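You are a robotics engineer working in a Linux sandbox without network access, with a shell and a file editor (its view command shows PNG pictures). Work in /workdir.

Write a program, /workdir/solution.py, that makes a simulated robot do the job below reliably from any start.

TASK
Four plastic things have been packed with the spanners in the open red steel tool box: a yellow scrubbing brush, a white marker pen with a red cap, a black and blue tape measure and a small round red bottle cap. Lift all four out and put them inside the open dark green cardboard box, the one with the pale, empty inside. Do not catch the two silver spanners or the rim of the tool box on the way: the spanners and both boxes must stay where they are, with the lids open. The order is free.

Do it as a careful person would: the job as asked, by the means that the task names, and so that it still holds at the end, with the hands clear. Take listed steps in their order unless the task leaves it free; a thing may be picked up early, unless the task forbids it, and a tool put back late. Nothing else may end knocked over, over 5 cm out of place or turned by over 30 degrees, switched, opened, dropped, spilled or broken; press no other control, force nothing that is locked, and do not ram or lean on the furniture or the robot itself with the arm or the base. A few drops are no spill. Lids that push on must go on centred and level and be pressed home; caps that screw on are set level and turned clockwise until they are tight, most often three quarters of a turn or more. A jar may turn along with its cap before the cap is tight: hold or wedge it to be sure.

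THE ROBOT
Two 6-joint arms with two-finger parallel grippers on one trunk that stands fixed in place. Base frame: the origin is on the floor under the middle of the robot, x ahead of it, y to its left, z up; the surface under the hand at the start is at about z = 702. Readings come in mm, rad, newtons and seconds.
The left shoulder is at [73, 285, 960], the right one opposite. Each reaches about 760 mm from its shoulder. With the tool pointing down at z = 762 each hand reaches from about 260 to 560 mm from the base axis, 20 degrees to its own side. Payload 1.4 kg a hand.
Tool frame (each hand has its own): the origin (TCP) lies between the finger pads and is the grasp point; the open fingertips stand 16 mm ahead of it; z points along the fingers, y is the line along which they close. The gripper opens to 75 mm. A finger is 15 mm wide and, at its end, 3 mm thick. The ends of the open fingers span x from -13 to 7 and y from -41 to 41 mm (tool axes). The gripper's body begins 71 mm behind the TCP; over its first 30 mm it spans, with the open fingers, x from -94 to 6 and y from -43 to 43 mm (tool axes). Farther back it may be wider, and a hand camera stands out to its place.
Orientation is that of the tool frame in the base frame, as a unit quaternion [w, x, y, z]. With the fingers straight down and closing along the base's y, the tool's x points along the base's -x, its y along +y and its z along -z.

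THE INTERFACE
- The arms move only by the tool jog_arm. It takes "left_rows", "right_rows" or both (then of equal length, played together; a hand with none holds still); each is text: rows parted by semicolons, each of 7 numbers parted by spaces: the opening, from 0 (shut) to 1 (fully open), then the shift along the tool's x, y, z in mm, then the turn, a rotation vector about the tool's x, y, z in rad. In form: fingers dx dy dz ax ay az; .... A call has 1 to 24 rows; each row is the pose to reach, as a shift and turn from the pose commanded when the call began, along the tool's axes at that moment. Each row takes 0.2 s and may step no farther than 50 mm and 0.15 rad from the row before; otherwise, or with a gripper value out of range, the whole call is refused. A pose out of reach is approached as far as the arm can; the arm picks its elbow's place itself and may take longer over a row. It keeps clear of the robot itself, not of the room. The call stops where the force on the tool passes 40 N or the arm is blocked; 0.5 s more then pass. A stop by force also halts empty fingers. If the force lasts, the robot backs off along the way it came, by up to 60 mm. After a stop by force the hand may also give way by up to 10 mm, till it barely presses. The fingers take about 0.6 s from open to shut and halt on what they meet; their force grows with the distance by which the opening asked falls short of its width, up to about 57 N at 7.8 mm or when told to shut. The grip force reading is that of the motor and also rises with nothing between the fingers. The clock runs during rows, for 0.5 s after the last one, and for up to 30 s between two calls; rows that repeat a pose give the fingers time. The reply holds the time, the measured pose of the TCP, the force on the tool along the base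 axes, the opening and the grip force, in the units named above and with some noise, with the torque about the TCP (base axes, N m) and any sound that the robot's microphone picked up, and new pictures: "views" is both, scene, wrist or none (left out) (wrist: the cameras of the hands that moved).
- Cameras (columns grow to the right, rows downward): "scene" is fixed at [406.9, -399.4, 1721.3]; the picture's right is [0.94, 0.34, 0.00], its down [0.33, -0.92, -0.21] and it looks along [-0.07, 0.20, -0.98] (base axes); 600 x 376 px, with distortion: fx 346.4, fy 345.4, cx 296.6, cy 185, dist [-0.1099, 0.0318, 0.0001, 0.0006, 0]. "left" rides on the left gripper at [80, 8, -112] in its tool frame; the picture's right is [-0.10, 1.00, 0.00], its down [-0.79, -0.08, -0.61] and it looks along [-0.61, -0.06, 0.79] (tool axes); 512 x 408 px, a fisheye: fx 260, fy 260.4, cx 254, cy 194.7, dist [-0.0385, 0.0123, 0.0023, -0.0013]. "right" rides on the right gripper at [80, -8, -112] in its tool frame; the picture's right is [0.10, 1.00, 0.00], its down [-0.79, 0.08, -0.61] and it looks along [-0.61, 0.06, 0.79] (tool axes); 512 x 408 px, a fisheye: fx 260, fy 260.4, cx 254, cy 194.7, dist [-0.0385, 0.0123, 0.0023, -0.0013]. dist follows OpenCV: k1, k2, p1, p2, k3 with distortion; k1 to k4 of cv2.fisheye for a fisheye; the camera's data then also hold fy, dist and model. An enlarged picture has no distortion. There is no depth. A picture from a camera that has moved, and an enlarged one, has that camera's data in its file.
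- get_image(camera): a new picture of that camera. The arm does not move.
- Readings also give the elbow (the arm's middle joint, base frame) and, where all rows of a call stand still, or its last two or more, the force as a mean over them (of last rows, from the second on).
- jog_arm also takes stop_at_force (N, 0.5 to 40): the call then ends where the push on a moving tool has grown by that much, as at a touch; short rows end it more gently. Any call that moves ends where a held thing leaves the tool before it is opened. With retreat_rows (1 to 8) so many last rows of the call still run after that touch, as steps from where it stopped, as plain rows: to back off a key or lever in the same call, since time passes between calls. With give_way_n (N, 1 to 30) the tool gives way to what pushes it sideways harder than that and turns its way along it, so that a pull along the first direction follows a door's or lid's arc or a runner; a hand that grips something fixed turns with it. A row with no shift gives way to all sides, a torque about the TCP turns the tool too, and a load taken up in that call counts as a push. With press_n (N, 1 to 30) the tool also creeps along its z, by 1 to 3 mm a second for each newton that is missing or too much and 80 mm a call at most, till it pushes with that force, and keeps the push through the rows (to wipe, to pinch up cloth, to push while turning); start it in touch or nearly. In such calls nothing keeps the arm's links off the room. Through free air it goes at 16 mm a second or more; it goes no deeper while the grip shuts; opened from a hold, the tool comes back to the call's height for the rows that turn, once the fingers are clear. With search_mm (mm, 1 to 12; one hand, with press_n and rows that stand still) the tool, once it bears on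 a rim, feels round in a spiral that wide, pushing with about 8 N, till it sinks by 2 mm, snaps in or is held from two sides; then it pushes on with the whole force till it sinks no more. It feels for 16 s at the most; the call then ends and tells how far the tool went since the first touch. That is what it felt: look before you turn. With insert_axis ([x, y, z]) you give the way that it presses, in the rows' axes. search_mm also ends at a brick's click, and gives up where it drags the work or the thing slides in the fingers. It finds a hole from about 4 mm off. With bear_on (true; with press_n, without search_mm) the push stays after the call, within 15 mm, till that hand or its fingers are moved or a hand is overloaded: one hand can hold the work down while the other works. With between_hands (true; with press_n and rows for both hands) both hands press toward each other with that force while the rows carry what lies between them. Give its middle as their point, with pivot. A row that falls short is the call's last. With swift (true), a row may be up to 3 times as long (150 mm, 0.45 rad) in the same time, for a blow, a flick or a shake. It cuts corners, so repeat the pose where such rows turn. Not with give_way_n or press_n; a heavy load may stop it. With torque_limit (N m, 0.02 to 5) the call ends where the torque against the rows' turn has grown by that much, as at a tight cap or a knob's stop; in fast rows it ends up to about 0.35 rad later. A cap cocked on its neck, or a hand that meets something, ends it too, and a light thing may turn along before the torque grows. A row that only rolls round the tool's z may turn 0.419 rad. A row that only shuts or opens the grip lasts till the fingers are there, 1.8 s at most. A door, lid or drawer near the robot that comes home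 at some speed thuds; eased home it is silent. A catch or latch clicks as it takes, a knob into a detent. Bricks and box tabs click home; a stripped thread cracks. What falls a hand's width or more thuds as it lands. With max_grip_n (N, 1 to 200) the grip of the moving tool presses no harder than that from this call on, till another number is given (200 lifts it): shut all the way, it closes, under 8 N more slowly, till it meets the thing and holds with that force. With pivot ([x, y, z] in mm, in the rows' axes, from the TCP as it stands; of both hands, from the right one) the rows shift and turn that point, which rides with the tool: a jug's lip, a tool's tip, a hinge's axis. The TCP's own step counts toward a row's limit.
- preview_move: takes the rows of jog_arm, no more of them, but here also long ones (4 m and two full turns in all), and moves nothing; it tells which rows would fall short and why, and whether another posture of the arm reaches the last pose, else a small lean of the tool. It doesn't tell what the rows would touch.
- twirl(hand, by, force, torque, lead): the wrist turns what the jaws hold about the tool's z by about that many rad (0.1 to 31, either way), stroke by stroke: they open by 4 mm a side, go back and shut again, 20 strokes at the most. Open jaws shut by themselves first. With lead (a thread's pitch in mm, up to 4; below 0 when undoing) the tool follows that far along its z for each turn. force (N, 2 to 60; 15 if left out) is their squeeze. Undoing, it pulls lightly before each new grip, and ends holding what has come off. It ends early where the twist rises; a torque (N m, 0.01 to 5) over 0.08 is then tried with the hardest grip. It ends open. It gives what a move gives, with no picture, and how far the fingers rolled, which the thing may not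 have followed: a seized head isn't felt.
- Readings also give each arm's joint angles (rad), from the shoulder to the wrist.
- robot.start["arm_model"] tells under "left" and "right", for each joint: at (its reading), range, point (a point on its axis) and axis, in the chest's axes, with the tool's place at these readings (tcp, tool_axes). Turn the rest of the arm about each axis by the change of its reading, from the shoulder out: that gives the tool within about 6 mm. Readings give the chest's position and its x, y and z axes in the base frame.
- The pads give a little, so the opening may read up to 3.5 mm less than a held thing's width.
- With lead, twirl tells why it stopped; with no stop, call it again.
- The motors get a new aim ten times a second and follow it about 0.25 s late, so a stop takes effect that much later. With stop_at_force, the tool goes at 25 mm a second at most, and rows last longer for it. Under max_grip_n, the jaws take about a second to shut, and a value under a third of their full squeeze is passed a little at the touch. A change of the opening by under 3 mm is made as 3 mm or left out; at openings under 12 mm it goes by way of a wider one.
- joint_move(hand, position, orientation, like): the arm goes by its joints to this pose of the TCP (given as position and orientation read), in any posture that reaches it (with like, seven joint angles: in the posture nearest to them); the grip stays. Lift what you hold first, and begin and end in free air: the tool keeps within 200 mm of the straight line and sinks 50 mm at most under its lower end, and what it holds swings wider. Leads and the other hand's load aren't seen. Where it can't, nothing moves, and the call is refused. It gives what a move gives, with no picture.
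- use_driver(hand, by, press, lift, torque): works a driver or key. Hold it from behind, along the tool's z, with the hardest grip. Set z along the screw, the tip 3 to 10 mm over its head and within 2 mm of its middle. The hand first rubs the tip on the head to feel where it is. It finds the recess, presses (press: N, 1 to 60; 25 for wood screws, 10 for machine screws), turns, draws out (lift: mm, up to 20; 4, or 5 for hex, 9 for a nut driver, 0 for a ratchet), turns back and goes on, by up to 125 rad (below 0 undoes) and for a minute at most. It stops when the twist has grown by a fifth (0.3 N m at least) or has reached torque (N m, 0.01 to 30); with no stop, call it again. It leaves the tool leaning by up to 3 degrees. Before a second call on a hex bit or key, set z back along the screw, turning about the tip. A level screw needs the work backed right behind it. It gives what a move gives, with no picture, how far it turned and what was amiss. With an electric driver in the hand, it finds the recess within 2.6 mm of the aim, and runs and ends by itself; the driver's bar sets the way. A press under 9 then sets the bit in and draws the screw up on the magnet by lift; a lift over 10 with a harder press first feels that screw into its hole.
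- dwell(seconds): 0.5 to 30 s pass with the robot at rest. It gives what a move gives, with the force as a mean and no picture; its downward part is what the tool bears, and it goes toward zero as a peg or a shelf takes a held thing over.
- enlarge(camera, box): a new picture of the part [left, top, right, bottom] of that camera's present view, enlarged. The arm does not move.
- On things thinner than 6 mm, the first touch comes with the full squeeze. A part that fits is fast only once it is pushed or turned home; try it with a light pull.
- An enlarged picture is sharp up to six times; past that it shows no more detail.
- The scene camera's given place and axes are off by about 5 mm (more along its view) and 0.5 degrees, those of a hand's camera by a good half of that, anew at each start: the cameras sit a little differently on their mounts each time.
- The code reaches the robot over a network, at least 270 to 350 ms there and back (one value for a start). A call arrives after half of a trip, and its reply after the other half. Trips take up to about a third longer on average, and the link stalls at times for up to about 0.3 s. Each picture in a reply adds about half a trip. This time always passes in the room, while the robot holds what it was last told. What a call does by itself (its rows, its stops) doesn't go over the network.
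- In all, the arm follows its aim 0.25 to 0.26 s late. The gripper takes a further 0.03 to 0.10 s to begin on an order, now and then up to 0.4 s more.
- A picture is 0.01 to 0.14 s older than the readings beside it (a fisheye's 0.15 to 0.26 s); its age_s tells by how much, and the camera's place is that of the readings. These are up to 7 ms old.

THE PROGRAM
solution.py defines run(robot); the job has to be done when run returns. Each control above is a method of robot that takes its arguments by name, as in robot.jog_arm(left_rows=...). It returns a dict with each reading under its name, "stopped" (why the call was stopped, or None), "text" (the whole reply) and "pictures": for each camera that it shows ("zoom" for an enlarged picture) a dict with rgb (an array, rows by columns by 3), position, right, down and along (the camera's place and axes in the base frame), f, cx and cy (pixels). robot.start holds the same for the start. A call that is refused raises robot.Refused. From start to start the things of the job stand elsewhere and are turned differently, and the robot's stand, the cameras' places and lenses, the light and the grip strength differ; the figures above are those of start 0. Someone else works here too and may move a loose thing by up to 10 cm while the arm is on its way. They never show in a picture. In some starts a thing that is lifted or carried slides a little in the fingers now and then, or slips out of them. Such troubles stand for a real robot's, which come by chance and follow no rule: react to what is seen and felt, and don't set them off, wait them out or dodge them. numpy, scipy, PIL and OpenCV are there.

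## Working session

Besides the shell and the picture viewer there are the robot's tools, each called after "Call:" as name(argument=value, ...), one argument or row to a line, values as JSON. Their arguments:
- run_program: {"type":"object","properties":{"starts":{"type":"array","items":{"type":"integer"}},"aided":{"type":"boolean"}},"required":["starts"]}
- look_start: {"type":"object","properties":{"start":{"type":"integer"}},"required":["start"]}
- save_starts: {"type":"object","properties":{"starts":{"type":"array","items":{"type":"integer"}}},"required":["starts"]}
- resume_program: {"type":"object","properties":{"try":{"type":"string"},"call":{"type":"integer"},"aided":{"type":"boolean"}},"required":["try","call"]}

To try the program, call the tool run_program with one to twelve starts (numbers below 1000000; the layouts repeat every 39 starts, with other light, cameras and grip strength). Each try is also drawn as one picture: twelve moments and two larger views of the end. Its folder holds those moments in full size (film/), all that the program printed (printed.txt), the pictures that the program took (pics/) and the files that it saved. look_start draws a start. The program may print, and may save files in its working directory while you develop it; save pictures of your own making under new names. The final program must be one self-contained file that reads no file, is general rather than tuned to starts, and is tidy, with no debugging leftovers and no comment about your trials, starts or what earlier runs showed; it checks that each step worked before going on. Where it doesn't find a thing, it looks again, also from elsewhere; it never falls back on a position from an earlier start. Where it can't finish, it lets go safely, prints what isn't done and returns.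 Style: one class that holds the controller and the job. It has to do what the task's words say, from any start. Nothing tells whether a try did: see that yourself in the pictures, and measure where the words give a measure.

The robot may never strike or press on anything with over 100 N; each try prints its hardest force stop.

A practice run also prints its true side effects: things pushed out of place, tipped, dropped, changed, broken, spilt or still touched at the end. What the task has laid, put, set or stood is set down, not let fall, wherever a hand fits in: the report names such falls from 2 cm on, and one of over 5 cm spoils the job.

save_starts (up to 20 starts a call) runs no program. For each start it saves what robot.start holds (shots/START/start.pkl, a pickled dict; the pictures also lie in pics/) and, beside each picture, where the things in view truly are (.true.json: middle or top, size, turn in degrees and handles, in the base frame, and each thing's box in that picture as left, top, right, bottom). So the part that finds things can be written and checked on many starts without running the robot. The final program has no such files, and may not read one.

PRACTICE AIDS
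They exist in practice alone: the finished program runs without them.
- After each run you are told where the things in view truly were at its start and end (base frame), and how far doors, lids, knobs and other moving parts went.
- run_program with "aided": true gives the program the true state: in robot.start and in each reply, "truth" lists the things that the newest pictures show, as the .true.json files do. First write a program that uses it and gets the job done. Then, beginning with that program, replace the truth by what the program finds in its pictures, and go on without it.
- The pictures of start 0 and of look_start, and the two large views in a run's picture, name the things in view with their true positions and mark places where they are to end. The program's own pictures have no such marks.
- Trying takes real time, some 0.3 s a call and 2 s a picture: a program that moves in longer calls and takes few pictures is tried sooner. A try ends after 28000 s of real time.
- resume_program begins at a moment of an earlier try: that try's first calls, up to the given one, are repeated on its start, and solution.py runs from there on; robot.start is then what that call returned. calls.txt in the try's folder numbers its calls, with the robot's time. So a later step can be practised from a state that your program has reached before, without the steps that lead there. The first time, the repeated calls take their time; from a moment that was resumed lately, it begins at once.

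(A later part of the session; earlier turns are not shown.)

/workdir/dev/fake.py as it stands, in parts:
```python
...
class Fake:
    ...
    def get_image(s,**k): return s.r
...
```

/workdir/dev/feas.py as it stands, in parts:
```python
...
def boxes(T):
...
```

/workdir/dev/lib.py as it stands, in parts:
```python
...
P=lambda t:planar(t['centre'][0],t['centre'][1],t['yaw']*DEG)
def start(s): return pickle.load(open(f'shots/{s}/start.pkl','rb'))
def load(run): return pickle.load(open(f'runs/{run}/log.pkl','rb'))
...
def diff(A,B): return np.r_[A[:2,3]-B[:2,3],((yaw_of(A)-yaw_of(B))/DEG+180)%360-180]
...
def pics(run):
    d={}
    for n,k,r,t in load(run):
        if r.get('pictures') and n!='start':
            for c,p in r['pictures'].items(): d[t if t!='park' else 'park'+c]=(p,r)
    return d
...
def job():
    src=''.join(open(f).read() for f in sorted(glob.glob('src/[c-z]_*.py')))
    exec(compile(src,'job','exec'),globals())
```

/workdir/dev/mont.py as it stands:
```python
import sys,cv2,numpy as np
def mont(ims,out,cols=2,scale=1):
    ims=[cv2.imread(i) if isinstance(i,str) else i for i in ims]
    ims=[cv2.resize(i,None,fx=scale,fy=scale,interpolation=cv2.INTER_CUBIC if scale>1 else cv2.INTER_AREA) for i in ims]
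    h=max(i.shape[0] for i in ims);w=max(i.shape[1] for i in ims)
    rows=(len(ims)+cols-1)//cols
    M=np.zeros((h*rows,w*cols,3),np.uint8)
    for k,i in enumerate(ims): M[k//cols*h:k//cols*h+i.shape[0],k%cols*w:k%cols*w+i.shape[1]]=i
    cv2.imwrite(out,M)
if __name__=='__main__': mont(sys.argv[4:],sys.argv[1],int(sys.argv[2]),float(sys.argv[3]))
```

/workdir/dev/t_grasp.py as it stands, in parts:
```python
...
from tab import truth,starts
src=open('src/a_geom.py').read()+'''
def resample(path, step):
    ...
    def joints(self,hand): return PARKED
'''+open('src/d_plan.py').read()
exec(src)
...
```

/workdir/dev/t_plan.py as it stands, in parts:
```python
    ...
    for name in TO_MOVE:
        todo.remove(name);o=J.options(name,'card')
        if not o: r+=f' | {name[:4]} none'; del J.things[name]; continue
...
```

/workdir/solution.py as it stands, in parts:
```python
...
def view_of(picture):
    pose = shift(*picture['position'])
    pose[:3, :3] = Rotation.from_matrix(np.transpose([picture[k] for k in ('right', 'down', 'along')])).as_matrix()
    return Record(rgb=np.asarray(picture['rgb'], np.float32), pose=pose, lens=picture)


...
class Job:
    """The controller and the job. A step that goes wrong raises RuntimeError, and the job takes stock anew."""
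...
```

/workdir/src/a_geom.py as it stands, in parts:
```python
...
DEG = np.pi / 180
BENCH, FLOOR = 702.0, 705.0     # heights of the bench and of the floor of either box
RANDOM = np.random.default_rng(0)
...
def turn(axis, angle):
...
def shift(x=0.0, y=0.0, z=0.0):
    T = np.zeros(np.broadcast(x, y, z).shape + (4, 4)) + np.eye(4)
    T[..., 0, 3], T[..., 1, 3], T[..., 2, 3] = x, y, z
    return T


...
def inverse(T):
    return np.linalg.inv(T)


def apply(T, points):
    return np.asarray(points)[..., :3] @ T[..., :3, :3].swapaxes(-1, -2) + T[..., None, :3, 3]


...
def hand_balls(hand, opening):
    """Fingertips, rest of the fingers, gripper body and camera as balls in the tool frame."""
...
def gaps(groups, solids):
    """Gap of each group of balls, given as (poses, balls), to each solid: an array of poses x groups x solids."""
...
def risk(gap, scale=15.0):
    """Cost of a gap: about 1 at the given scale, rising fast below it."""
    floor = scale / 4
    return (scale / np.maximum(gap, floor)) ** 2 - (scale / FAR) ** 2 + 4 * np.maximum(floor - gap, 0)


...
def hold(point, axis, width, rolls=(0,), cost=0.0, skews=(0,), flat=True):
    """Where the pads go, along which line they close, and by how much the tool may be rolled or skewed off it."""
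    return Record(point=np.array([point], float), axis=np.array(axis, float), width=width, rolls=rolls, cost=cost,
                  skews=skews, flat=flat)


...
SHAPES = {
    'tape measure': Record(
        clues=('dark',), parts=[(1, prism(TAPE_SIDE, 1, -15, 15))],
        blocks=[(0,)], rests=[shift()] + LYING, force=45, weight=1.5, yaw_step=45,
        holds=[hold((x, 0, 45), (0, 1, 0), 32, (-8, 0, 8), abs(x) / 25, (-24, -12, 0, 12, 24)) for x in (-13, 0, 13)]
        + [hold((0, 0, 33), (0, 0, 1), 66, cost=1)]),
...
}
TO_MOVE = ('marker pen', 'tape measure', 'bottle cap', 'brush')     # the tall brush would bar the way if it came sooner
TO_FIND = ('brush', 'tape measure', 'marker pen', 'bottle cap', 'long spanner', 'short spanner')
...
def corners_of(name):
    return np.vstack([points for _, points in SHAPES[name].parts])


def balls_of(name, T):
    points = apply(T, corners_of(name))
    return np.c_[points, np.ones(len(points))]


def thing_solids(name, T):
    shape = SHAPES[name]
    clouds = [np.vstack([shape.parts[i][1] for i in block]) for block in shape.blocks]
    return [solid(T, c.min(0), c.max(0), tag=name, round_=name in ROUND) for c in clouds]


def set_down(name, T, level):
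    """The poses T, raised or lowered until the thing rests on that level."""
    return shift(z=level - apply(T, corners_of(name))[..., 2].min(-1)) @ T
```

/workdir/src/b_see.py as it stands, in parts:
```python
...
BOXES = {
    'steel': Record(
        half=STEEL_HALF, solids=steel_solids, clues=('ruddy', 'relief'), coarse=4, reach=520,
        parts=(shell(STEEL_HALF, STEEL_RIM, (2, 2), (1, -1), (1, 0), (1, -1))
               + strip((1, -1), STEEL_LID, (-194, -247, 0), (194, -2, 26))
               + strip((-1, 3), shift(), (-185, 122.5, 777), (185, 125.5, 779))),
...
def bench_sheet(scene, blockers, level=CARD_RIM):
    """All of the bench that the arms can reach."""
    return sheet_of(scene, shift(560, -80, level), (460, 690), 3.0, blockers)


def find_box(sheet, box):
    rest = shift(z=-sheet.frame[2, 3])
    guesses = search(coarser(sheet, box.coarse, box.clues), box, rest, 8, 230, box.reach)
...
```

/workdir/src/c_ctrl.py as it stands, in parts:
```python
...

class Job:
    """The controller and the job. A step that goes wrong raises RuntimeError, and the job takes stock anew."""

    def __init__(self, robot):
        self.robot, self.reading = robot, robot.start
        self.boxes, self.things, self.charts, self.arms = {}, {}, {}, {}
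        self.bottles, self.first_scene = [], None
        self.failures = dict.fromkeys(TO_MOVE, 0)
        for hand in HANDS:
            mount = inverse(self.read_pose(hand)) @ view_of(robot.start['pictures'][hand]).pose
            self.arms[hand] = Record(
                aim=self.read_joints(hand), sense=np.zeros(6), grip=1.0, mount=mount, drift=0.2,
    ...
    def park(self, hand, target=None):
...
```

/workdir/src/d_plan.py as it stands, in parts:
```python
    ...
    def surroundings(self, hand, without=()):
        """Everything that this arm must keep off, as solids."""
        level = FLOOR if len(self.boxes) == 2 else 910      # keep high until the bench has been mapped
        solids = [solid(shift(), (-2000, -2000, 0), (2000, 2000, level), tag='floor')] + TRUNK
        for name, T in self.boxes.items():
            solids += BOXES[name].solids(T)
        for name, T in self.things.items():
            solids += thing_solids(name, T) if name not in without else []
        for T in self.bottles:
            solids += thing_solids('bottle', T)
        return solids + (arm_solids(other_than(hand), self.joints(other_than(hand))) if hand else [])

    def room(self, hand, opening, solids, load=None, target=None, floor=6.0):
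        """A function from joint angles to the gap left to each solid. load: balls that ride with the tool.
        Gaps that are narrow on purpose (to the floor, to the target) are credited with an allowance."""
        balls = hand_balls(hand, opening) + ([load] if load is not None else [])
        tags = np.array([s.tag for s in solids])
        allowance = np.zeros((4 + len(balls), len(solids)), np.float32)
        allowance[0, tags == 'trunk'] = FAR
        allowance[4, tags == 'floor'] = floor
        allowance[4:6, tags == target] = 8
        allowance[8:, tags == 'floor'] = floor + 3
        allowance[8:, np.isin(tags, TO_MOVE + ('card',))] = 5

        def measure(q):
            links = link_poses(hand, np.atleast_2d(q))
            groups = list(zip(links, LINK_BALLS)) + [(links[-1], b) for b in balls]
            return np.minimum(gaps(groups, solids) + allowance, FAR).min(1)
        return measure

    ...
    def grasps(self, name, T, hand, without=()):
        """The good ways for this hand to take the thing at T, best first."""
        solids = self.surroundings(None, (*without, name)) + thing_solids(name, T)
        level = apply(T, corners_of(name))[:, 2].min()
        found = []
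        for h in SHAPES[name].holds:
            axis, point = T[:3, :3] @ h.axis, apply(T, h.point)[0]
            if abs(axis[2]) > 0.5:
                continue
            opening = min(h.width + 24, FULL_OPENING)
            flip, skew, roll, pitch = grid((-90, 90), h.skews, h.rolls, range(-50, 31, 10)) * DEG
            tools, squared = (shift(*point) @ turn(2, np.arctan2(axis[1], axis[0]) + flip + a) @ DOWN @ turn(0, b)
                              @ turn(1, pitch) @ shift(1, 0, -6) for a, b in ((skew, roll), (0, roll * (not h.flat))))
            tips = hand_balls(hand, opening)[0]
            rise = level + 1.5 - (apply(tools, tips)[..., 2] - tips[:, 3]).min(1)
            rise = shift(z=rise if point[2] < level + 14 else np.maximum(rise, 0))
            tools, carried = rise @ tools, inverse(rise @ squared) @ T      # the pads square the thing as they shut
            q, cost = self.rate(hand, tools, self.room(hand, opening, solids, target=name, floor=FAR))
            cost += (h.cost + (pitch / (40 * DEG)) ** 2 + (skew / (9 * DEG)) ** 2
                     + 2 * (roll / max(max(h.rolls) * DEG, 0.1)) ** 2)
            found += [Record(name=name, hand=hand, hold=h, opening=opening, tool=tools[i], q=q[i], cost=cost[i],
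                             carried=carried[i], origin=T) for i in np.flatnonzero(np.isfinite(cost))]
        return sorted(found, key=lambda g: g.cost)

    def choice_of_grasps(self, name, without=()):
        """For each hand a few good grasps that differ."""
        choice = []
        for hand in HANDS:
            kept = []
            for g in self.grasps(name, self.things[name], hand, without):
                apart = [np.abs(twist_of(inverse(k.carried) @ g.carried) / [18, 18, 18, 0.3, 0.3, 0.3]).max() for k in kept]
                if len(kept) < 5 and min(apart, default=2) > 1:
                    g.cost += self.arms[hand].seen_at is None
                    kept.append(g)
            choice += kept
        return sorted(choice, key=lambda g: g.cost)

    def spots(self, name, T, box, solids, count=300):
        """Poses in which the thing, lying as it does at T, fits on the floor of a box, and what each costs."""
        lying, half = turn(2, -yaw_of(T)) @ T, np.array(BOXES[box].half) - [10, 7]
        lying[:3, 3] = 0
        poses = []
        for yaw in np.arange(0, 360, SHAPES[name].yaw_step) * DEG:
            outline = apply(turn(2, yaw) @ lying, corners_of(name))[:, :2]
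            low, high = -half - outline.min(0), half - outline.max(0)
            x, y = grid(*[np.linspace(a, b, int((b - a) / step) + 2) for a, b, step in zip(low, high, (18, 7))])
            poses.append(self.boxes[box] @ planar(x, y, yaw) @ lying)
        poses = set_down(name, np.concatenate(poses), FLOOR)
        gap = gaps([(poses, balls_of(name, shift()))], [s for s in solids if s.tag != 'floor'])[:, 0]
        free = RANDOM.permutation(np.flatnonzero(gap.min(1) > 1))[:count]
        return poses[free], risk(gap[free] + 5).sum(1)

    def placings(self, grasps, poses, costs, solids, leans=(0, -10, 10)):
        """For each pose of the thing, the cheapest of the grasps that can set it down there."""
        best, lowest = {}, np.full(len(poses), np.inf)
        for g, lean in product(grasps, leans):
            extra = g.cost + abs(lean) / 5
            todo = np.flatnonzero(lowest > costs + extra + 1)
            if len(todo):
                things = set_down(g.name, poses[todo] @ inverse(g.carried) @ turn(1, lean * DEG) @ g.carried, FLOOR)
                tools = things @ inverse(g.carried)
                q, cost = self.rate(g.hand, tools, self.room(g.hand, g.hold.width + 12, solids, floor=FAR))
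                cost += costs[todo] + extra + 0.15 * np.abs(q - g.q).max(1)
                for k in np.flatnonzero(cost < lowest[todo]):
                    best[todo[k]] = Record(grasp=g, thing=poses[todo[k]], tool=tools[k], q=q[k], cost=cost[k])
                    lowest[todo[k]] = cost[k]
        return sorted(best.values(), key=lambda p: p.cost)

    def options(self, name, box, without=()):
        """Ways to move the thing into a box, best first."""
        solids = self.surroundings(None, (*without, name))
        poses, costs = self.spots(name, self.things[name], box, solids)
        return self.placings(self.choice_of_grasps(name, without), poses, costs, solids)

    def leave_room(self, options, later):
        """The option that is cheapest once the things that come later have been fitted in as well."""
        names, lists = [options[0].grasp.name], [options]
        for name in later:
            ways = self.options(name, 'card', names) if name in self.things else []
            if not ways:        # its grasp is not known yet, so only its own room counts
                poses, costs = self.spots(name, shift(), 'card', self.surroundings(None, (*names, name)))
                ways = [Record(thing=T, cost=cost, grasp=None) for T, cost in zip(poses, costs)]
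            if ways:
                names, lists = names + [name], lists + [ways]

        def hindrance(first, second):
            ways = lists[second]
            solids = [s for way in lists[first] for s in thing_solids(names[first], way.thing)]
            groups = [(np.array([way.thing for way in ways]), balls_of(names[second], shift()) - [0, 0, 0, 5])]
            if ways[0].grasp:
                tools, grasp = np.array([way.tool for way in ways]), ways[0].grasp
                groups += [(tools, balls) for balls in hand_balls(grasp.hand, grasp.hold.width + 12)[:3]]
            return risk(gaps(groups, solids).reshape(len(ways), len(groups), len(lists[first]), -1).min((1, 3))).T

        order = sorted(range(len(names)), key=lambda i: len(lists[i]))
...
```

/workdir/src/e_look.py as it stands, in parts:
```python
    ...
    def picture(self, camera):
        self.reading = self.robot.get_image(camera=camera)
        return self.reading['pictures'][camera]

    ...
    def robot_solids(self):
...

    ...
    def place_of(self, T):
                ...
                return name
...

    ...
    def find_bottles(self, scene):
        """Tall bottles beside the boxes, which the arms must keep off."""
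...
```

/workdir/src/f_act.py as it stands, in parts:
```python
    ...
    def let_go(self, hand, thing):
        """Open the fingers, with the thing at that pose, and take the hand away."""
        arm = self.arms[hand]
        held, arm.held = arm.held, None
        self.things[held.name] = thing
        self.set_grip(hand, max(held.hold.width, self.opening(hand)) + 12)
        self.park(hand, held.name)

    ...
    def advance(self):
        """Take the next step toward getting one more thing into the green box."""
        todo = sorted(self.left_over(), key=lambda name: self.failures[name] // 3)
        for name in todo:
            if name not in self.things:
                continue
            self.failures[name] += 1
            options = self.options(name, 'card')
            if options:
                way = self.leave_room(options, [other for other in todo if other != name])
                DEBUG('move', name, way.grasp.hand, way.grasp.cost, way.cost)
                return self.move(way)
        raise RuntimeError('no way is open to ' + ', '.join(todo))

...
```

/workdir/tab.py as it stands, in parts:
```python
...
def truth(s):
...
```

```bash
cd /workdir; python - <<'E'
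p='src/a_geom.py';s=open(p).read()
s=s.replace('''def thing_solids(''','''def filling_of(name):
    """Balls on and inside the thing, so that it can't straddle another unnoticed."""
    points = np.vstack([part + inward * (part.mean(0) - part) for _, part in SHAPES[name].parts for inward in (0, 0.35, 0.7)])
    return np.c_[points, np.ones(len(points))]


def thing_solids(''')
open(p,'w').write(s)
p='src/d_plan.py';s=open(p).read()
s=s.replace("balls_of(name, shift()))]","filling_of(name))]").replace("balls_of(names[second], shift()) - [0, 0, 0, 5]","filling_of(names[second]) - [0, 0, 0, 5]")
open(p,'w').write(s)
E
(python dev/t_plan.py $(seq 0 8) $(seq 10 15) 55 17 18 19 > v/p1.txt &  python dev/t_plan.py $(seq 20 38) > v/p2.txt; wait); cat v/p1.txt v/p2.txt | sed 's/ | /|/g;s/mark //;s/tape //;s/bott //;s/brus //'
```

```text
0 |r 3+3 (-34,-7)|r 1+9 (65,-20)|r 4+9 (-32,-49)|r 2+8 (-7,38) 12s
1 |r 4+4 (-34,-7)|r 1+9 (65,-20)|r 5+9 (-32,-42)|r 1+8 (-7,38) 12s
2 |r 5+1 (-17,-7)|r 2+10 (-49,-34)|r 7+11 (49,-43)|r 3+10 (7,38) 11s
3 |r 3+3 (34,-7)|r 1+9 (-52,-33)|r 5+7 (32,-42)|r 1+9 (6,38) 12s
4 |r 3+4 (-33,-13)|r 2+10 (69,-26)|r 4+11 (-16,-49)|r 2+9 (-20,31) 11s
5 |r 4+3 (34,7)|r 1+9 (-65,20)|r 6+10 (49,43)|r 5+7 (7,-38) 10s
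6 |r 4+3 (34,-7)|r 1+6 (-49,-26)|r 6+11 (49,-49)|r 3+10 (6,38) 11s
7 |r 5+4 (34,7)|r 1+7 (-49,26)|r 4+15 (49,49)|r 4+8 (7,-38) 12s
8 |r 9+6 (33,-7)|r 3+13 (65,-34)|r 11+6 (-65,-10)|l 12+11 (6,38) 8s
10 |r 3+3 (33,-7)|r 1+13 (65,-34)|r 7+9 (-65,-16)|r 1+9 (6,38) 12s
11 |r 8+4 (-34,13)|r 1+9 (65,14)|r 5+21 (-49,49)|r 6+11 (-20,-38) 8s
12 |r 5+2 (-17,13)|r 2+13 (69,20)|r 5+14 (-16,49)|r 2+9 (-20,-31) 11s
13 |r 3+3 (-34,-7)|r 1+11 (-49,-34)|r 5+10 (81,-3)|r 1+9 (-7,37) 11s
14 |r 3+3 (-34,-7)|r 1+9 (65,-26)|r 4+10 (-32,-49)|r 4+9 (-7,38) 10s
15 |r 3+1 (17,-7)|r 1+13 (65,-34)|r 6+11 (-32,-49)|r 2+8 (-7,38) 9s
55 |r 14+1 (-17,-13)|none|none|r 7+7 (-6,31) 7s
17 |r 3+3 (33,-7)|r 1+9 (-52,-33)|r 5+14 (49,-42)|r 1+9 (6,38) 7s
18 |r 10+2 (-17,7)|l 36+24 (-32,34)|none|r 3+7 (7,-37) 3s
19 |r 3+3 (33,-7)|r 1+9 (-65,-26)|r 6+12 (32,-43)|r 3+9 (6,38) 6s
20 |l 5+6 (33,-7)|l 2+11 (49,-34)|l 6+11 (-65,-23)|l 5+10 (7,38) 9s
21 |r 3+3 (33,-7)|r 1+9 (-52,-33)|r 6+20 (32,-43)|r 1+9 (6,38) 12s
22 |r 3+6 (34,-13)|r 1+6 (-65,-14)|r 6+14 (32,-49)|r 2+10 (-7,38) 13s
23 |r 3+3 (-34,-7)|r 1+9 (65,-26)|r 5+10 (-32,-49)|r 1+8 (-7,37) 11s
24 |r 5+3 (33,-7)|r 1+13 (65,-34)|r 9+7 (-32,-43)|r 5+9 (-7,38) 10s
25 |r 12+2 (-17,-7)|r 5+13 (-65,-34)|r 15+8 (32,-42)|none 7s
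26 |r 9+2 (-0,-7)|r 11+10 (-32,-34)|none|r 2+8 (-7,38) 10s
27 |r 4+4 (-34,7)|r 1+16 (-65,34)|r 7+9 (32,49)|r 4+7 (7,-38) 10s
28 |r 6+2 (0,7)|none|none|r 4+7 (7,-38) 9s
29 |r 6+8 (33,40)|r 1+6 (65,7)|none|r 10+8 (-6,-38) 9s
30 |r 4+3 (33,7)|r 2+10 (-69,26)|r 4+10 (16,43)|r 5+10 (20,-37) 10s
31 |r 4+4 (-34,-7)|r 1+8 (65,-20)|r 4+13 (-49,-49)|r 2+8 (-7,38) 10s
32 |r 8+4 (33,-13)|r 13+10 (-65,-26)|none|l 3+6 (7,31) 8s
33 |l 6+7 (-34,-7)|l 27+12 (-33,-34)|none|l 8+13 (-20,38) 4s
34 |l 4+4 (34,7)|l 1+13 (33,34)|l 6+9 (-65,3)|l 4+10 (20,-37) 7s
35 |r 3+3 (34,-7)|r 1+13 (65,-34)|r 5+9 (-32,-49)|r 1+8 (-7,38) 11s
36 |l 10+9 (-34,0)|l 8+11 (-49,34)|none|none 4s
37 |r 5+6 (33,7)|r 1+8 (-65,20)|r 5+9 (32,42)|r 3+7 (7,-38) 10s
38 |r 8+1 (17,-7)|r 14+10 (16,-34)|none|l 3+9 (-6,38) 8s
```

```bash
cd /workdir; python - <<'E'
p='src/a_geom.py';s=open(p).read()
s=s.replace("TO_MOVE = ('marker pen', 'tape measure', 'bottle cap', 'brush')","TO_MOVE = ('tape measure', 'bottle cap', 'marker pen', 'brush')")
open(p,'w').write(s)
p='src/d_plan.py';s=open(p).read()
s=s.replace('''    def choice_of_grasps(self, name, without=()):''','''    def choice_of_grasps(self, name, T, without=()):''').replace("self.grasps(name, self.things[name], hand, without)","self.grasps(name, T, hand, without)")
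s=s.replace('''    def options(self, name, box, without=()):
        """Ways to move the thing into a box, best first."""
        solids = self.surroundings(None, (*without, name))
        poses, costs = self.spots(name, self.things[name], box, solids)
        return self.placings(self.choice_of_grasps(name, without), poses, costs, solids)''','''    def options(self, name, T, box, without=()):
        """Ways to move the thing from T into a box, best first."""
        solids = self.surroundings(None, (*without, name))
        return self.placings(self.choice_of_grasps(name, T, without), *self.spots(name, T, box, solids), solids)''')
s=s.replace('''            ways = self.options(name, 'card', names) if name in self.things else []
            if not ways:        # its grasp is not known yet, so only its own room counts
                poses, costs = self.spots(name, shift(), 'card', self.surroundings(None, (*names, name)))
                ways = [Record(thing=T, cost=cost, grasp=None) for T, cost in zip(poses, costs)]
''','''            ways = self.options(name, self.things[name], 'card', names) if name in self.things else []
            if not ways or ways[0].cost > AWKWARD:      # it will be shifted to where it is easy to take
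                ways = self.options(name, set_down(name, self.boxes['card'], FLOOR), 'card', names)
''')
s=s.replace('''            groups = [(np.array([way.thing for way in ways]), filling_of(names[second]) - [0, 0, 0, 5])]
            if ways[0].grasp:
                tools, grasp = np.array([way.tool for way in ways]), ways[0].grasp
                groups += [(tools, balls) for balls in hand_balls(grasp.hand, grasp.hold.width + 12)[:3]]
''','''            tools, grasp = np.array([way.tool for way in ways]), ways[0].grasp
            groups = [(np.array([way.thing for way in ways]), filling_of(names[second]) - [0, 0, 0, 6])]
            groups += [(tools, balls) for balls in hand_balls(grasp.hand, grasp.hold.width + 12)[:3]]
''')
s=s.replace("[:count]","[:count]").replace("count=300","count=200")
open(p,'w').write(s)
p='src/c_ctrl.py';s=open(p).read()
s=s.replace("\n\n\nclass Job","\nAWKWARD = 20        # the cost of a move beyond which it is worth shifting the thing first\n\n\nclass Job")
open(p,'w').write(s)
E
sed -i "s/J.options(name,'card')/J.options(name,J.things[name],'card')/" dev/t_plan.py; sed -i "s/self.options(name, 'card')/self.options(name, self.things[name], 'card')/" src/f_act.py
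(python dev/t_plan.py 0 2 7 8 11 55 18 20 21 25 > v/p1.txt &  python dev/t_plan.py 26 27 28 29 32 33 34 36 38 > v/p2.txt; wait); cat v/p1.txt v/p2.txt | sed 's/ | /|/g;s/mark //;s/tape //;s/bott //;s/brus //'
```

```text
0 |r 2+8 (-65,-34)|r 7+6 (49,-16)|r 3+10 (-34,13)|none 9s
2 |r 3+10 (-65,26)|r 12+5 (49,30)|r 6+5 (17,-7)|none 7s
7 |r 2+12 (65,34)|r 5+6 (-32,42)|r 5+11 (-34,7)|r 4+7 (-6,-38) 8s
8 |r 4+8 (-65,-34)|r 15+2 (65,3)|r 10+13 (-34,-7)|l 12+14 (-20,38) 7s
11 |r 3+10 (69,26)|r 4+5 (-32,49)|r 7+6 (-34,7)|r 6+14 (-20,-38) 7s
55 |none|none|r 14+2 (-17,-33)|r 7+3 (-6,17) 2s
18 |none|none|r 10+2 (-17,-27)|r 3+4 (7,24) 2s
20 |l 2+4 (65,-14)|r 10+10 (-81,3)|r 17+10 (17,-40)|l 5+11 (7,38) 7s
21 |r 2+3 (65,-7)|r 4+9 (-65,3)|r 3+13 (33,27)|none 9s
25 |r 6+10 (65,-34)|r 15+8 (-32,-43)|r 11+13 (0,-7)|none 4s
26 |r 13+3 (-65,14)|none|r 9+12 (0,40)|r 2+6 (6,-31) 8s
27 |r 2+12 (-65,34)|r 5+5 (65,3)|r 5+16 (-34,7)|r 4+16 (-19,-38) 8s
28 |none|none|r 6+3 (0,13)|r 4+4 (7,-31) 3s
29 |r 2+6 (65,-20)|r 6+14 (-16,10)|r 5+22 (33,40)|none 6s
32 |r 14+1 (49,-13)|none|r 7+12 (-17,-40)|l 3+9 (-6,38) 7s
33 |l 28+10 (-65,-34)|none|l 20+12 (17,-7)|l 8+13 (-20,38) 4s
34 |l 3+9 (69,26)|l 5+4 (16,3)|l 3+10 (-17,-33)|none 6s
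36 |r 18+4 (52,-33)|l 14+5 (-32,-16)|none|none 7s
38 |r 14+1 (-49,-14)|none|r 9+11 (17,-40)|l 3+11 (7,38) 7s
```

```bash
cd /workdir; python - <<'E'
p='src/a_geom.py';s=open(p).read()
s=s.replace("TO_MOVE = ('tape measure', 'bottle cap', 'marker pen', 'brush')","TO_MOVE = ('marker pen', 'tape measure', 'bottle cap', 'brush')")
open(p,'w').write(s)
p='src/d_plan.py';s=open(p).read()
s=s.replace('''            groups = [(np.array([way.thing for way in ways]), filling_of(names[second]) - [0, 0, 0, 6])]
''','''            groups = [(np.array([way.thing for way in ways]), filling_of(names[second]) - [0, 0, 0, 3])]
''')
s=s.replace('''            return risk(gaps(groups, solids).reshape(len(ways), len(groups), len(lists[first]), -1).min((1, 3))).T
''','''            gap = gaps(groups, solids).reshape(len(ways), len(groups), len(lists[first]), -1).min((1, 3)).T + NUDGE
            return risk(gap) + 100 * (gap < 6)
''')
s=s.replace('''        allowance[8:, np.isin(tags, TO_MOVE + ('card',))] = 5
''','''        allowance[8:, np.isin(tags, TO_MOVE + ('card',))] = 5
        allowance[4:, tags == 'packed'] = NUDGE
        allowance[8:, tags == 'packed'] = NUDGE + 5
''')
s=s.replace('''            solids += thing_solids(name, T) if name not in without else []
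''','''            if name not in without:
                solids += thing_solids(name, T, 'packed' if self.place_of(T) == 'card' else name)
''')
s=s.replace('''        poses = set_down(name, np.concatenate(poses), FLOOR)
        gap = gaps([(poses, filling_of(name))], [s for s in solids if s.tag != 'floor'])[:, 0]
        free = RANDOM.permutation(np.flatnonzero(gap.min(1) > 1))[:count]
        return poses[free], risk(gap[free] + 5).sum(1)
''','''        poses = set_down(name, np.concatenate(poses), FLOOR + rise)
        solids = [s for s in solids if s.tag != 'floor']
        gap = gaps([(poses, filling_of(name))], solids)[:, 0] + [5 + 2 * (s.tag == 'packed') for s in solids]
        free = RANDOM.permutation(np.flatnonzero(gap.min(1) > 6))[:200]
        return poses[free], risk(gap[free]).sum(1)
''').replace("box, solids, count=200)","box, solids, rise)")
s=s.replace('''        return self.placings(self.choice_of_grasps(name, T, without), *self.spots(name, T, box, solids), solids)''',
'''        grasps = self.choice_of_grasps(name, T, without)
        return self.placings(grasps, *self.spots(name, T, box, solids, rise), solids)''').replace("def options(self, name, T, box, without=()):","def options(self, name, T, box, without=(), rise=0):")
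s=s.replace('''things = set_down(g.name, poses[todo] @ inverse(g.carried) @ turn(1, lean * DEG) @ g.carried, FLOOR)''','''things = poses[todo] @ inverse(g.carried) @ turn(1, lean * DEG) @ g.carried
                things = set_down(g.name, things, level_of(g.name, poses[todo]))''')
s=s.replace("level = apply(T, corners_of(name))[:, 2].min()","level = level_of(name, T)")
open(p,'w').write(s)
p='src/a_geom.py';s=open(p).read()
s=s.replace("def thing_solids(name, T):","def thing_solids(name, T, tag=None):").replace("tag=name, round_","tag=tag or name, round_")
s=s.replace('''def set_down(''','''def level_of(name, T):
    return apply(T, corners_of(name))[..., 2].min(-1)


def set_down(''').replace("shift(z=level - apply(T, corners_of(name))[..., 2].min(-1)) @ T","shift(z=level - level_of(name, T)) @ T")
open(p,'w').write(s)
p='src/c_ctrl.py';s=open(p).read()
s=s.replace("AWKWARD = 20 ","NUDGE = 4.0         # gap credited to things in the green box, where a nudge does no harm\nAWKWARD = 20 ")
open(p,'w').write(s)
p='src/f_act.py';s=open(p).read()
s=s.replace("self.park(hand, held.name)","self.park(hand, 'packed' if self.place_of(thing) == 'card' else held.name)")
open(p,'w').write(s)
E
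(python dev/t_plan.py 0 2 7 8 11 55 18 20 21 25 > v/p1.txt &  python dev/t_plan.py 26 27 28 29 32 33 34 36 38 > v/p2.txt; wait); cat v/p1.txt v/p2.txt | sed 's/ | /|/g;s/mark //;s/tape //;s/bott //;s/brus //'
```

```text
0 |r 3+3 (-34,-13)|r 1+9 (-65,-14)|r 7+10 (65,-3)|r 2+11 (-7,38) 11s
2 |r 5+1 (-17,-13)|r 2+6 (-33,-13)|r 12+14 (65,-10)|r 4+10 (-7,38) 13s
7 |r 5+4 (34,20)|r 1+8 (49,20)|r 4+10 (-81,-10)|r 4+8 (7,-31) 11s
8 |r 9+2 (17,-7)|r 3+13 (-69,-26)|r 5+7 (32,-49)|l 12+9 (-7,37) 10s
11 |r 8+3 (-34,7)|r 1+13 (-65,34)|r 5+5 (16,-36)|none 7s
55 |r 14+5 (17,-40)|none|none|r 7+3 (-6,10) 9s
18 |r 10+4 (-34,-13)|none|none|r 5+4 (6,31) 7s
20 |l 4+4 (17,13)|l 1+9 (49,14)|l 6+15 (-81,10)|l 4+8 (7,-38) 7s
21 |r 3+3 (-34,-7)|r 1+9 (65,-13)|r 4+16 (-49,-49)|r 1+8 (-7,38) 10s
25 |r 12+5 (-33,-20)|r 5+7 (-32,-20)|r 11+16 (65,-36)|none 4s
26 |r 9+4 (-34,7)|r 11+7 (-49,7)|none|r 2+9 (6,-38) 9s
27 |r 4+1 (-17,-20)|r 1+7 (-49,-20)|r 4+14 (65,-10)|r 4+10 (-7,37) 12s
28 |r 6+2 (0,-7)|none|none|r 4+8 (6,38) 9s
29 |r 6+3 (-17,-20)|r 1+9 (-0,-20)|r 4+14 (81,-16)|r 12+10 (-7,37) 10s
32 |r 8+1 (17,-20)|r 13+7 (49,-20)|none|l 3+5 (-6,31) 9s
33 |l 6+7 (-34,-7)|l 27+9 (-65,-7)|none|l 8+16 (-20,38) 6s
34 |l 5+2 (-17,13)|l 1+9 (-16,14)|l 4+15 (81,-10)|l 4+13 (-19,-38) 8s
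36 |l 10+9 (-17,13)|r 18+7 (-49,14)|none|none 9s
38 |r 8+6 (34,-27)|r 14+8 (32,-27)|none|l 3+5 (-6,24) 12s
```

```bash
cd /workdir; python - <<'E'
p='src/a_geom.py';s=open(p).read()
a=s.index("    points = np.vstack([part + inward");b=s.index("    return np.c_[points, np.ones(len(points))]",a)
s=s[:a]+'''    points = np.vstack([part + np.array(inward) * (part.mean(0) - part) for _, part in SHAPES[name].parts
                        for inward in (0, (0, 1, 0), (0.5, 0, 0.5), (0.2, 0.5, 0))])
    points = np.unique(points.round(), axis=0)
'''+s[b:]
open(p,'w').write(s)
p='src/d_plan.py';s=open(p).read()
s=s.replace('''        gap = gaps([(poses, filling_of(name))], solids)[:, 0] + [5 + 2 * (s.tag == 'packed') for s in solids]
        free = RANDOM.permutation(np.flatnonzero(gap.min(1) > 6))[:200]
        return poses[free], risk(gap[free]).sum(1)
''','''        gap = gaps([(poses, filling_of(name))], solids)[:, 0]
        free = RANDOM.permutation(np.flatnonzero(gap.min(1) > 0))[:200]
        return poses[free], risk(gap[free] + [5 + 2 * (s.tag == 'packed') for s in solids]).sum(1)
''').replace("return risk(gap) + 100 * (gap < 6)","return risk(gap) + 100 * (gap < 7.5)")
open(p,'w').write(s)
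E
(python dev/t_plan.py 0 2 7 8 11 55 18 20 21 25 > v/p1.txt &  python dev/t_plan.py 26 27 28 29 32 33 34 36 38 > v/p2.txt; wait); cat v/p1.txt v/p2.txt | sed 's/ | /|/g;s/mark //;s/tape //;s/bott //;s/brus //'
```

```text
0 |r 3+1 (-17,-13)|r 2+12 (69,-26)|r 5+7 (-16,-49)|r 2+7 (-7,31) 13s
2 |r 5+1 (-17,-7)|r 2+11 (-65,-34)|r 7+11 (32,-43)|r 3+9 (7,38) 14s
7 |r 5+4 (34,13)|r 1+9 (-65,13)|r 5+11 (32,49)|r 4+5 (7,-31) 12s
8 |r 9+2 (17,-7)|r 3+11 (-65,-34)|r 15+10 (32,-43)|l 12+8 (-7,37) 8s
11 |r 8+1 (-17,7)|r 1+13 (65,26)|r 5+14 (-49,42)|r 6+11 (-20,-38) 9s
55 |r 14+4 (-33,-7)|none|none|r 7+10 (-6,38) 8s
18 |r 10+4 (-34,-7)|l 36+20 (-32,34)|none|none 11s
20 |l 5+11 (33,-33)|l 1+7 (65,-7)|r 10+4 (-65,3)|l 5+14 (7,38) 9s
21 |r 3+4 (-34,-13)|r 1+9 (65,-20)|r 4+17 (-32,-49)|r 1+5 (-7,31) 13s
25 |r 12+9 (-33,-40)|r 5+4 (-16,-14)|r 11+6 (65,3)|none 5s
26 |r 9+4 (-34,7)|r 12+7 (52,33)|none|r 1+7 (-6,-38) 13s
27 |r 4+4 (34,7)|r 1+14 (65,34)|r 4+7 (-81,3)|r 4+7 (7,-38) 13s
28 |r 6+4 (-17,-7)|none|none|r 4+8 (6,38) 10s
29 |r 6+5 (34,7)|r 1+11 (49,34)|r 8+10 (-65,23)|r 10+7 (-6,-38) 10s
32 |r 8+4 (33,-7)|r 13+10 (49,-34)|none|l 3+9 (-6,38) 10s
33 |l 6+8 (-34,-7)|l 27+13 (-65,-34)|none|l 8+12 (-20,38) 7s
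34 |l 4+4 (34,7)|l 1+9 (-49,26)|l 4+13 (49,43)|l 4+7 (7,-38) 10s
36 |l 10+9 (-34,7)|l 8+13 (-49,34)|none|none 13s
38 |r 10+5 (17,-40)|r 13+2 (49,-7)|none|l 3+10 (-6,38) 11s
```

```bash
cd /workdir; df -h . | tail -1; cat > dev/build.py <<'E'
"""python dev/build.py dev|final"""
import sys,glob,re
src=''.join(open(f).read() for f in sorted(glob.glob('/workdir/src/*.py')))
if sys.argv[1]=='final':
    src=re.sub(r'^ *DEBUG\(.*\n','',src,flags=re.M)
else:
    src+=open('/workdir/dev/wrap.py').read()
open('/workdir/solution.py','w').write(src);compile(src,'s','exec');print(len(src.splitlines()),'lines')
E
cat > dev/wrap.py <<'E'

import pickle, time, traceback, copy
np.set_printoptions(precision=1, suppress=True, linewidth=170)
_G = Record(job=None, rec=None)
def DEBUG(*a):
    with open('debug.txt', 'a') as f:
        print(f'[{len(_G.rec.log) - 1} {_G.job.reading["time_s"]:.0f}s]', *[round(float(x), 2) if isinstance(x, (float, np.floating)) else x for x in a], file=f)
class Rec:
    def __init__(s, r): s.r = r; s.start = r.start; s.Refused = r.Refused; s.log = [('start', {}, r.start, None)]
    def __getattr__(s, n):
        def f(**k):
            J = _G.job
            state = copy.deepcopy({key: getattr(J, key) for key in ('boxes', 'things', 'bottles', 'arms')})
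            rep = getattr(s.r, n)(**k); s.log.append((n, k, rep, state)); return rep
        return f
def run(robot):
    R = _G.rec = Rec(robot); J = _G.job = Job(R); t0 = time.time(); c0 = time.process_time()
    def say(*a): DEBUG('PRINT', *a); __import__('builtins').print(*a)
    globals()['print'] = lambda *a, **k: __import__('builtins').print(*a, **k) if k else say(*a)
    try:
        J.run()
    except Exception:
        say(traceback.format_exc()[-700:])
    finally:
        DEBUG('end real', round(time.time() - t0), 'cpu', round(time.process_time() - c0))
        pickle.dump(R.log, open('log.pkl', 'wb'))
E
cat > dev/t_start.py <<'E'
from lib import *
import lib; lib.job(); from lib import *
r=[]
for s in map(int,sys.argv[2:]):
    T=truth(s)
    if sys.argv[1]=='steel':
        J=Job(Record(start=start(s)));v=view_of(J.robot.start['pictures']['scene'])
        S=find_box(bench_sheet(v,J.robot_solids()),BOXES['steel']);e=diff(S,P(T['red tool box']));r.append(f'{s}:{e[0]:.0f},{e[1]:.0f},{e[2]:.0f}')
    else:
        L=load(f'006_start{s}');d=pics(f'006_start{s}');J=Job(Record(start=L[0][2]));J.reading=d['scene'][1];A=pickle.load(open('v/boxes.pkl','rb'))[s];J.boxes={'steel':A['steel1'],'card':A['card1']};t=time.time()
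        J.find_bottles(view_of(d['scene'][0]));print(s,T['fuel bottle cap']['centre'] if 'fuel bottle cap' in T else None,[b[:2,3] for b in J.bottles],round(time.time()-t))
print(' '.join(r))
E
python dev/t_start.py steel $(seq 0 15) 55 $(seq 17 38) > v/p1.txt & python dev/t_start.py bottle 0 1 2 8 18 22 26 28 29 33 34 37; wait; cat v/p1.txt
```

```text
/dev/vda        252G  2.1G   80G   3% /
0:-2,8,0 1:11,-6,-0 2:-11,-1,0 3:-1,8,0 4:-9,4,-0 5:-10,-18,0 6:10,3,0 7:-2,-0,0 8:-8,-0,-1 9:3,-8,-0 10:-3,-10,-0 11:3,1,-0 12:-8,-4,-0 13:11,5,3 14:-1,-1,0 15:-4,-4,-0 55:-8,-6,-0 17:-7,2,0 18:-4,-5,0 19:-4,6,0 20:-9,11,0 21:2,8,0 22:3,15,-0 23:17,4,-1 24:-6,-0,-0 25:8,2,-0 26:-0,-4,1 27:-9,8,-0 28:13,10,-0 29:-3,-5,-0 30:4,4,-0 31:2,1,0 32:6,5,0 33:-2,2,0 34:-0,1,0 35:-4,-10,0 36:-1,1,-0 37:3,-4,0 38:-7,-0,-0Traceback (most recent call last):
  File "/workdir/dev/t_start.py", line 11, in <module>
    J.find_bottles(view_of(d['scene'][0]));print(s,T['fuel bottle cap']['centre'] if 'fuel bottle cap' in T else None,[b[:2,3] for b in J.bottles],round(time.time()-t))
    ~~~~~~~~~~~~~~^^^^^^^^^^^^^^^^^^^^^^^^
  File "job", line 618, in find_bottles
  File "job", line 555, in robot_solids
  File "job", line 41, in joints
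  File "job", line 38, in tool
  File "job", line 33, in read_joints
  File "job", line 28, in read_pose
    src=''.join(open(f).read() for f in sorted(glob.glob('src/[c-z]_*.py')))
                   ^^^^^^^^^^^^^^^^^^^^^^^^^^^^^^^^
KeyError: 'right_position'
```

```bash
cd /workdir; python - <<'E'
p='src/e_look.py';s=open(p).read()
s=s.replace('''        self.reading = self.robot.get_image(camera=camera)
        return self.reading['pictures'][camera]''','''        return self.robot.get_image(camera=camera)['pictures'][camera]''')
open(p,'w').write(s)
p='dev/t_start.py';s=open(p).read()
s=s.replace("J.reading=d['scene'][1]","J.reading=[r for n,k,r,t in L if n=='jog_arm' and t in ('','park')][-1]")
open(p,'w').write(s)
E
python dev/t_start.py bottle 0 1 2 8 18 22 26 28 29 33 34 37
```

```text
0 [650.0, -350.0, 886.0] [array([ 657.4, -345. ])] 0
1 [650.0, -300.0, 886.0] [array([ 668. , -304.5])] 0
2 [600.0, -300.0, 886.0] [array([ 598.9, -299.8])] 0
8 [700.0, -250.0, 886.0] [array([ 691.3, -260.4])] 0
18 [650.0, -300.0, 886.0] [array([ 656.4, -308.3])] 0
22 [650.0, -350.0, 886.0] [array([ 651.9, -331.6])] 1
26 [650.0, -300.0, 886.0] [array([ 657.9, -306.7])] 0
28 [600.0, -300.0, 886.0] [] 0
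29 [742.0, 106.0, 886.0] [array([741.2, 105.1])] 0
33 [750.0, -200.0, 886.0] [array([ 750.5, -201.9])] 1
34 [700.0, -50.0, 886.0] [array([698.5, -44.9])] 0
37 [650.0, -300.0, 886.0] [array([ 659.7, -308.2])] 1
```

```bash
cd /workdir; python dev/build.py dev
```

```text
1608 lines
```

Call:
run_program(
  starts=[0],
)

```text
start 0: the program ran to its end; ended at 350 s after 92 calls; force stops 0; side effects: none; picture: runs/007_start0/film.png
truly, at the start (base frame, mm): scrubbing brush middle [560.0, -79.0, 747.0], turned -90.0 degrees; green brake pad box middle [373.0, -418.0, 737.0], turned -71.0 degrees; marker pen middle [440.0, -82.0, 714.0], turned -90.0 degrees; tape measure middle [329.0, -42.0, 738.0], turned -90.0 degrees; lid middle [330.0, -132.0, 716.0], turned -90.0 degrees; spanner middle [505.0, -45.0, 709.0], turned -90.0 degrees; spanner middle [390.0, -72.0, 708.0], turned -90.0 degrees; tool box lid middle [450.0, 104.0, 896.0], turned to 100.0 degrees (shut 0.0, open 100.0); left tool box latch middle [310.0, -191.0, 764.0], turned to 0.0 degrees (shut 0.0, open 60.0); green brake pad box lid middle [526.0, -368.0, 840.0], turned to 150.0 degrees (shut 0.0, open 150.0); red tool box middle [450.0, -62.0, 740.0], turned 0.0 degrees; fuel bottle cap middle [650.0, -350.0, 886.0], turned -90.0 degrees; right tool box latch middle [590.0, -191.0, 764.0], turned to 0.0 degrees (shut 0.0, open 60.0); fuel bottle middle [650.0, -350.0, 797.0], turned -90.0 degrees
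truly, at the end (base frame, mm): scrubbing brush middle [403.0, -401.0, 747.0], turned -72.0 degrees; green brake pad box middle [372.0, -418.0, 737.0], turned -72.0 degrees; marker pen middle [360.0, -403.0, 714.0], turned 107.0 degrees; tape measure middle [360.0, -496.0, 738.0], turned -161.0 degrees; lid middle [330.0, -132.0, 716.0], turned -90.0 degrees; spanner middle [505.0, -45.0, 709.0], turned -90.0 degrees; spanner middle [390.0, -72.0, 708.0], turned -90.0 degrees; red tool box middle [450.0, -62.0, 740.0], turned 0.0 degrees; left tool box latch middle [310.0, -191.0, 764.0], turned to 0.0 degrees (shut 0.0, open 60.0); tool box lid middle [450.0, 104.0, 896.0], turned to 100.0 degrees (shut 0.0, open 100.0); right tool box latch middle [590.0, -191.0, 764.0], turned to 0.0 degrees (shut 0.0, open 60.0); green brake pad box lid middle [526.0, -369.0, 840.0], turned to 150.0 degrees (shut 0.0, open 150.0); fuel bottle middle [650.0, -350.0, 797.0], turned -90.0 degrees; fuel bottle cap middle [650.0, -350.0, 886.0], turned -90.0 degrees; spark plugs carton middle [615.0, 225.0, 729.0], turned -99.0 degrees
truly, parts that move: tool box lid turns from 0 (shut) to 100 (open) degrees: 100 at the start, 100 to 100 on the way, 100 at the end; left tool box latch turns from 0 (shut) to 60 (open) degrees: 0 at the start, 0 to 0 on the way, 0 at the end; green brake pad box lid turns from 0 (shut) to 150 (open) degrees: 150 at the start, 150 to 150 on the way, 150 at the end; right tool box latch turns from 0 (shut) to 60 (open) degrees: 0 at the start, 0 to 0 on the way, 0 at the end; parts scale tare button slides from 0 (shut) to 2 (open) mm: -0 at the start, -0 to -0 on the way, -0 at the end
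Taking stock anew: the short spanner is not where it was
Taking stock anew: the long spanner is not where it was
Taking stock anew: no clear path for the right arm
Taking stock anew: the long spanner is not where it was
Taking stock anew: the short spanner is not where it was
Taking stock anew: the long spanner is not where it was
Not in the green box: bottle cap
```

```bash
cd /workdir; grep -v recheck runs/007_start0/debug.txt | cut -c1-130 | head -120; grep recheck runs/007_start0/debug.txt | awk '$(NF-3)<0.4 || $(NF-4)<0.4' | head -30
```

```text
[2 6s] fingers [ 4.5  2.3 -6.5] 0.91
[5 16s] fingers [ 1.1  0.  -4.6] 0.89
[7 16s] map card 1 [ 376.2 -414.3] -71.2 0.93
[8 16s] map steel 1 [452.4 -55.6] 0.18 1.0
[8 16s] found brush steel [563.  -72.1 705. ] -89.35 1.0
[8 16s] found tape measure steel [329.3 -34.6 705. ] -89.76 1.0
[8 16s] found marker pen steel [443.2 -75.4 714.2] -89.81 1.0
[8 16s] found bottle cap steel [ 331.3 -126.1  716. ] -11.56 1.0
[8 16s] found long spanner steel [507.4 -37.6 705. ] -89.98 1.0
[8 16s] found short spanner steel [391.5 -66.  705. ] -90.31 1.0
[8 16s] pack [('mark', np.float64(5.7)), ('bott', np.float64(10.0)), ('brus', np.float64(9.5)), ('tape', np.float64(10.8))] 44.77
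[8 16s] move marker pen right 3.86 5.68
[9 38s] register 464 [-1.9  2.3 -0.2]
[11 55s] register 482 [ 6.1 -5.2 -0.3]
[11 55s] PRINT Taking stock anew: the short spanner is not where it was
[14 65s] map card 0 [ 376.8 -413.8] -71.43 0.9
[15 65s] map steel 0 [452.3 -55.6] 0.15 0.99
[15 65s] found short spanner steel [391.5 -65.9 705. ] -90.29 1.0
[15 65s] pack [('bott', np.float64(8.8)), ('mark', np.float64(3.1)), ('brus', np.float64(8.4)), ('tape', np.float64(10.7))] 40.22
[15 65s] move marker pen right 2.07 3.14
[18 92s] register 471 [0.1 1.4 1. ]
[19 95s] register 358 [ 0.6  1.2 -0.3]
[22 101s] grip marker pen 15.8
[24 108s] box [-4.  -3.   2.9] 0.94
[24 108s] load [  0.9  -1.2 -12.4 -11.4] 0.83 1.0
[25 111s] box [0.9 0.7 0.7] 0.96
[25 111s] load [ 1.8 -5.4 -5.4  0.1] 1.21 1.22
[31 122s] map card 0 [ 376.6 -413.7] -71.47 0.92
[32 122s] map steel 0 [452.3 -55.6] 0.15 1.0
[32 122s] pack [('bott', np.float64(14.7)), ('brus', np.float64(7.0)), ('tape', np.float64(15.0))] 37.21
[32 122s] move tape measure right 1.31 15.04
[34 142s] register 487 [-0.8 -3.8  2.9]
[35 145s] register 478 [ 0.6  0.  -0.1]
[35 145s] PRINT Taking stock anew: the long spanner is not where it was
[39 155s] map card 0 [ 376.6 -413.6] -71.53 0.91
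[40 155s] map steel 0 [452.3 -55.6] 0.15 0.99
[40 155s] found long spanner steel [507.3 -36.9 705. ] -90.06 1.0
[40 155s] pack [('brus', np.float64(7.1)), ('bott', np.float64(12.5)), ('tape', np.float64(13.6))] 38.61
[40 155s] move tape measure right 1.94 13.62
[42 177s] register 497 [-0.3  0.9  0.4]
[43 180s] register 479 [ 0.6 -0.3 -0.2]
[45 184s] grip tape measure 31.7
[46 188s] box [-2.  -4.5  2. ] 0.96
[46 188s] load [ 0.9 -2.   2.2 -0.4] 0.23 0.24
[47 191s] box [ 0.1 -0.4  1. ] 0.97
[47 191s] load [ 0.8 -1.5  1.9 -0.1] 0.23 0.24
[53 205s] map card 0 [ 375.5 -415.9] -71.22 0.9
[54 205s] map steel 0 [452.2 -55.5] 0.17 1.0
[54 205s] pack [('bott', np.float64(12.0)), ('brus', np.float64(8.8))] 20.98
[54 205s] move bottle cap right 4.25 12.0
[55 210s] PRINT Taking stock anew: no clear path for the right arm
[57 210s] map card 0 [ 375.5 -415.8] -71.28 0.9
[58 210s] map steel 0 [452.3 -55.6] 0.15 0.99
[58 210s] pack [('bott', np.float64(12.0)), ('brus', np.float64(8.8))] 20.97
[58 210s] move bottle cap right 4.25 11.98
[60 238s] register 498 [ 1.9 -2.3  4.1]
[60 238s] PRINT Taking stock anew: the long spanner is not where it was
[63 246s] map card 0 [ 375.5 -416.4] -71.09 0.91
[64 246s] map steel 0 [452.3 -55.5] 0.15 1.0
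[64 246s] found long spanner steel [507.5 -36.9 705. ] -89.97 1.0
[64 246s] pack [('brus', np.float64(9.0)), ('bott', np.float64(10.7))] 19.84
[64 246s] move bottle cap right 6.05 10.7
[67 267s] register 496 [-0.6 -2.7 -1.6]
[67 267s] PRINT Taking stock anew: the short spanner is not where it was
[71 277s] map card 0 [ 375.4 -415.7] -71.28 0.9
[72 277s] map steel 0 [452.3 -55.6] 0.15 1.0
[72 277s] found short spanner steel [391.2 -66.1 705. ] -89.88 1.0
[72 277s] pack [('brus', np.float64(9.9)), ('bott', np.float64(15.8))] 133.41
[72 277s] move brush right 2.25 9.9
[75 298s] register 479 [ 0.2  0.1 -0.2]
[76 301s] register 477 [-1.7  2.4  0. ]
[79 307s] grip brush 25.2
[81 315s] box [-3.7  2.8  0.4] 0.96
[81 315s] load [ 3.4 -2.7 -0.9 -1.7] 0.94 0.99
[82 318s] box [1.6 0.5 1. ] 0.97
[82 318s] load [ 3.1 -2.9 -0.4 -1.7] 0.92 0.99
[88 330s] map card 0 [ 374.3 -416.8] -71.28 0.91
[89 330s] map steel 0 [452.3 -55.5] 0.15 1.0
[89 330s] pack [('bott', np.float64(19.2))] 19.19
[89 330s] move bottle cap right 9.0 19.19
[92 350s] register 485 [-0.6 -0.6  1.4]
[92 350s] PRINT Taking stock anew: the long spanner is not where it was
[92 350s] PRINT Not in the green box: bottle cap
[92 350s] end real 447 cpu 160
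[11 55s] recheck tape measure 0.99 0.18 0.23 [ 3.5 -3.9]
[11 55s] recheck long spanner 0.93 0.26 0.31 [-0.6 -0.5]
[11 55s] recheck short spanner 0.8 -0.05 0.11 [ -0.8 -11.5]
[19 95s] recheck tape measure 0.96 0.34 0.38 [-2.5  2.6]
[32 122s] recheck marker pen 1.0 0.39 0.53 [-3.5 -0.2]
[34 142s] recheck long spanner 0.95 0.23 0.24 [-0.4 -0.3]
[35 145s] recheck long spanner 0.86 0.1 0.26 [ -0.3 -15.2]
[42 177s] recheck bottle cap 0.99 0.14 0.17 [-0.3  1.9]
[42 177s] recheck long spanner 1.0 0.38 0.41 [ 0.2 -1.7]
[43 180s] recheck long spanner 1.02 0.17 0.23 [  0.2 -13. ]
[60 238s] recheck short spanner 1.0 0.23 0.27 [ -0.2 -13.2]
[60 238s] recheck long spanner 0.52 -0.19 -0.16 [ 0.2 -1.5]
[67 267s] recheck short spanner 1.0 -0.38 -0.34 [-0.4 -2.3]
[92 350s] recheck long spanner 1.0 -0.01 0.04 [ 0.5 -2.8]
```

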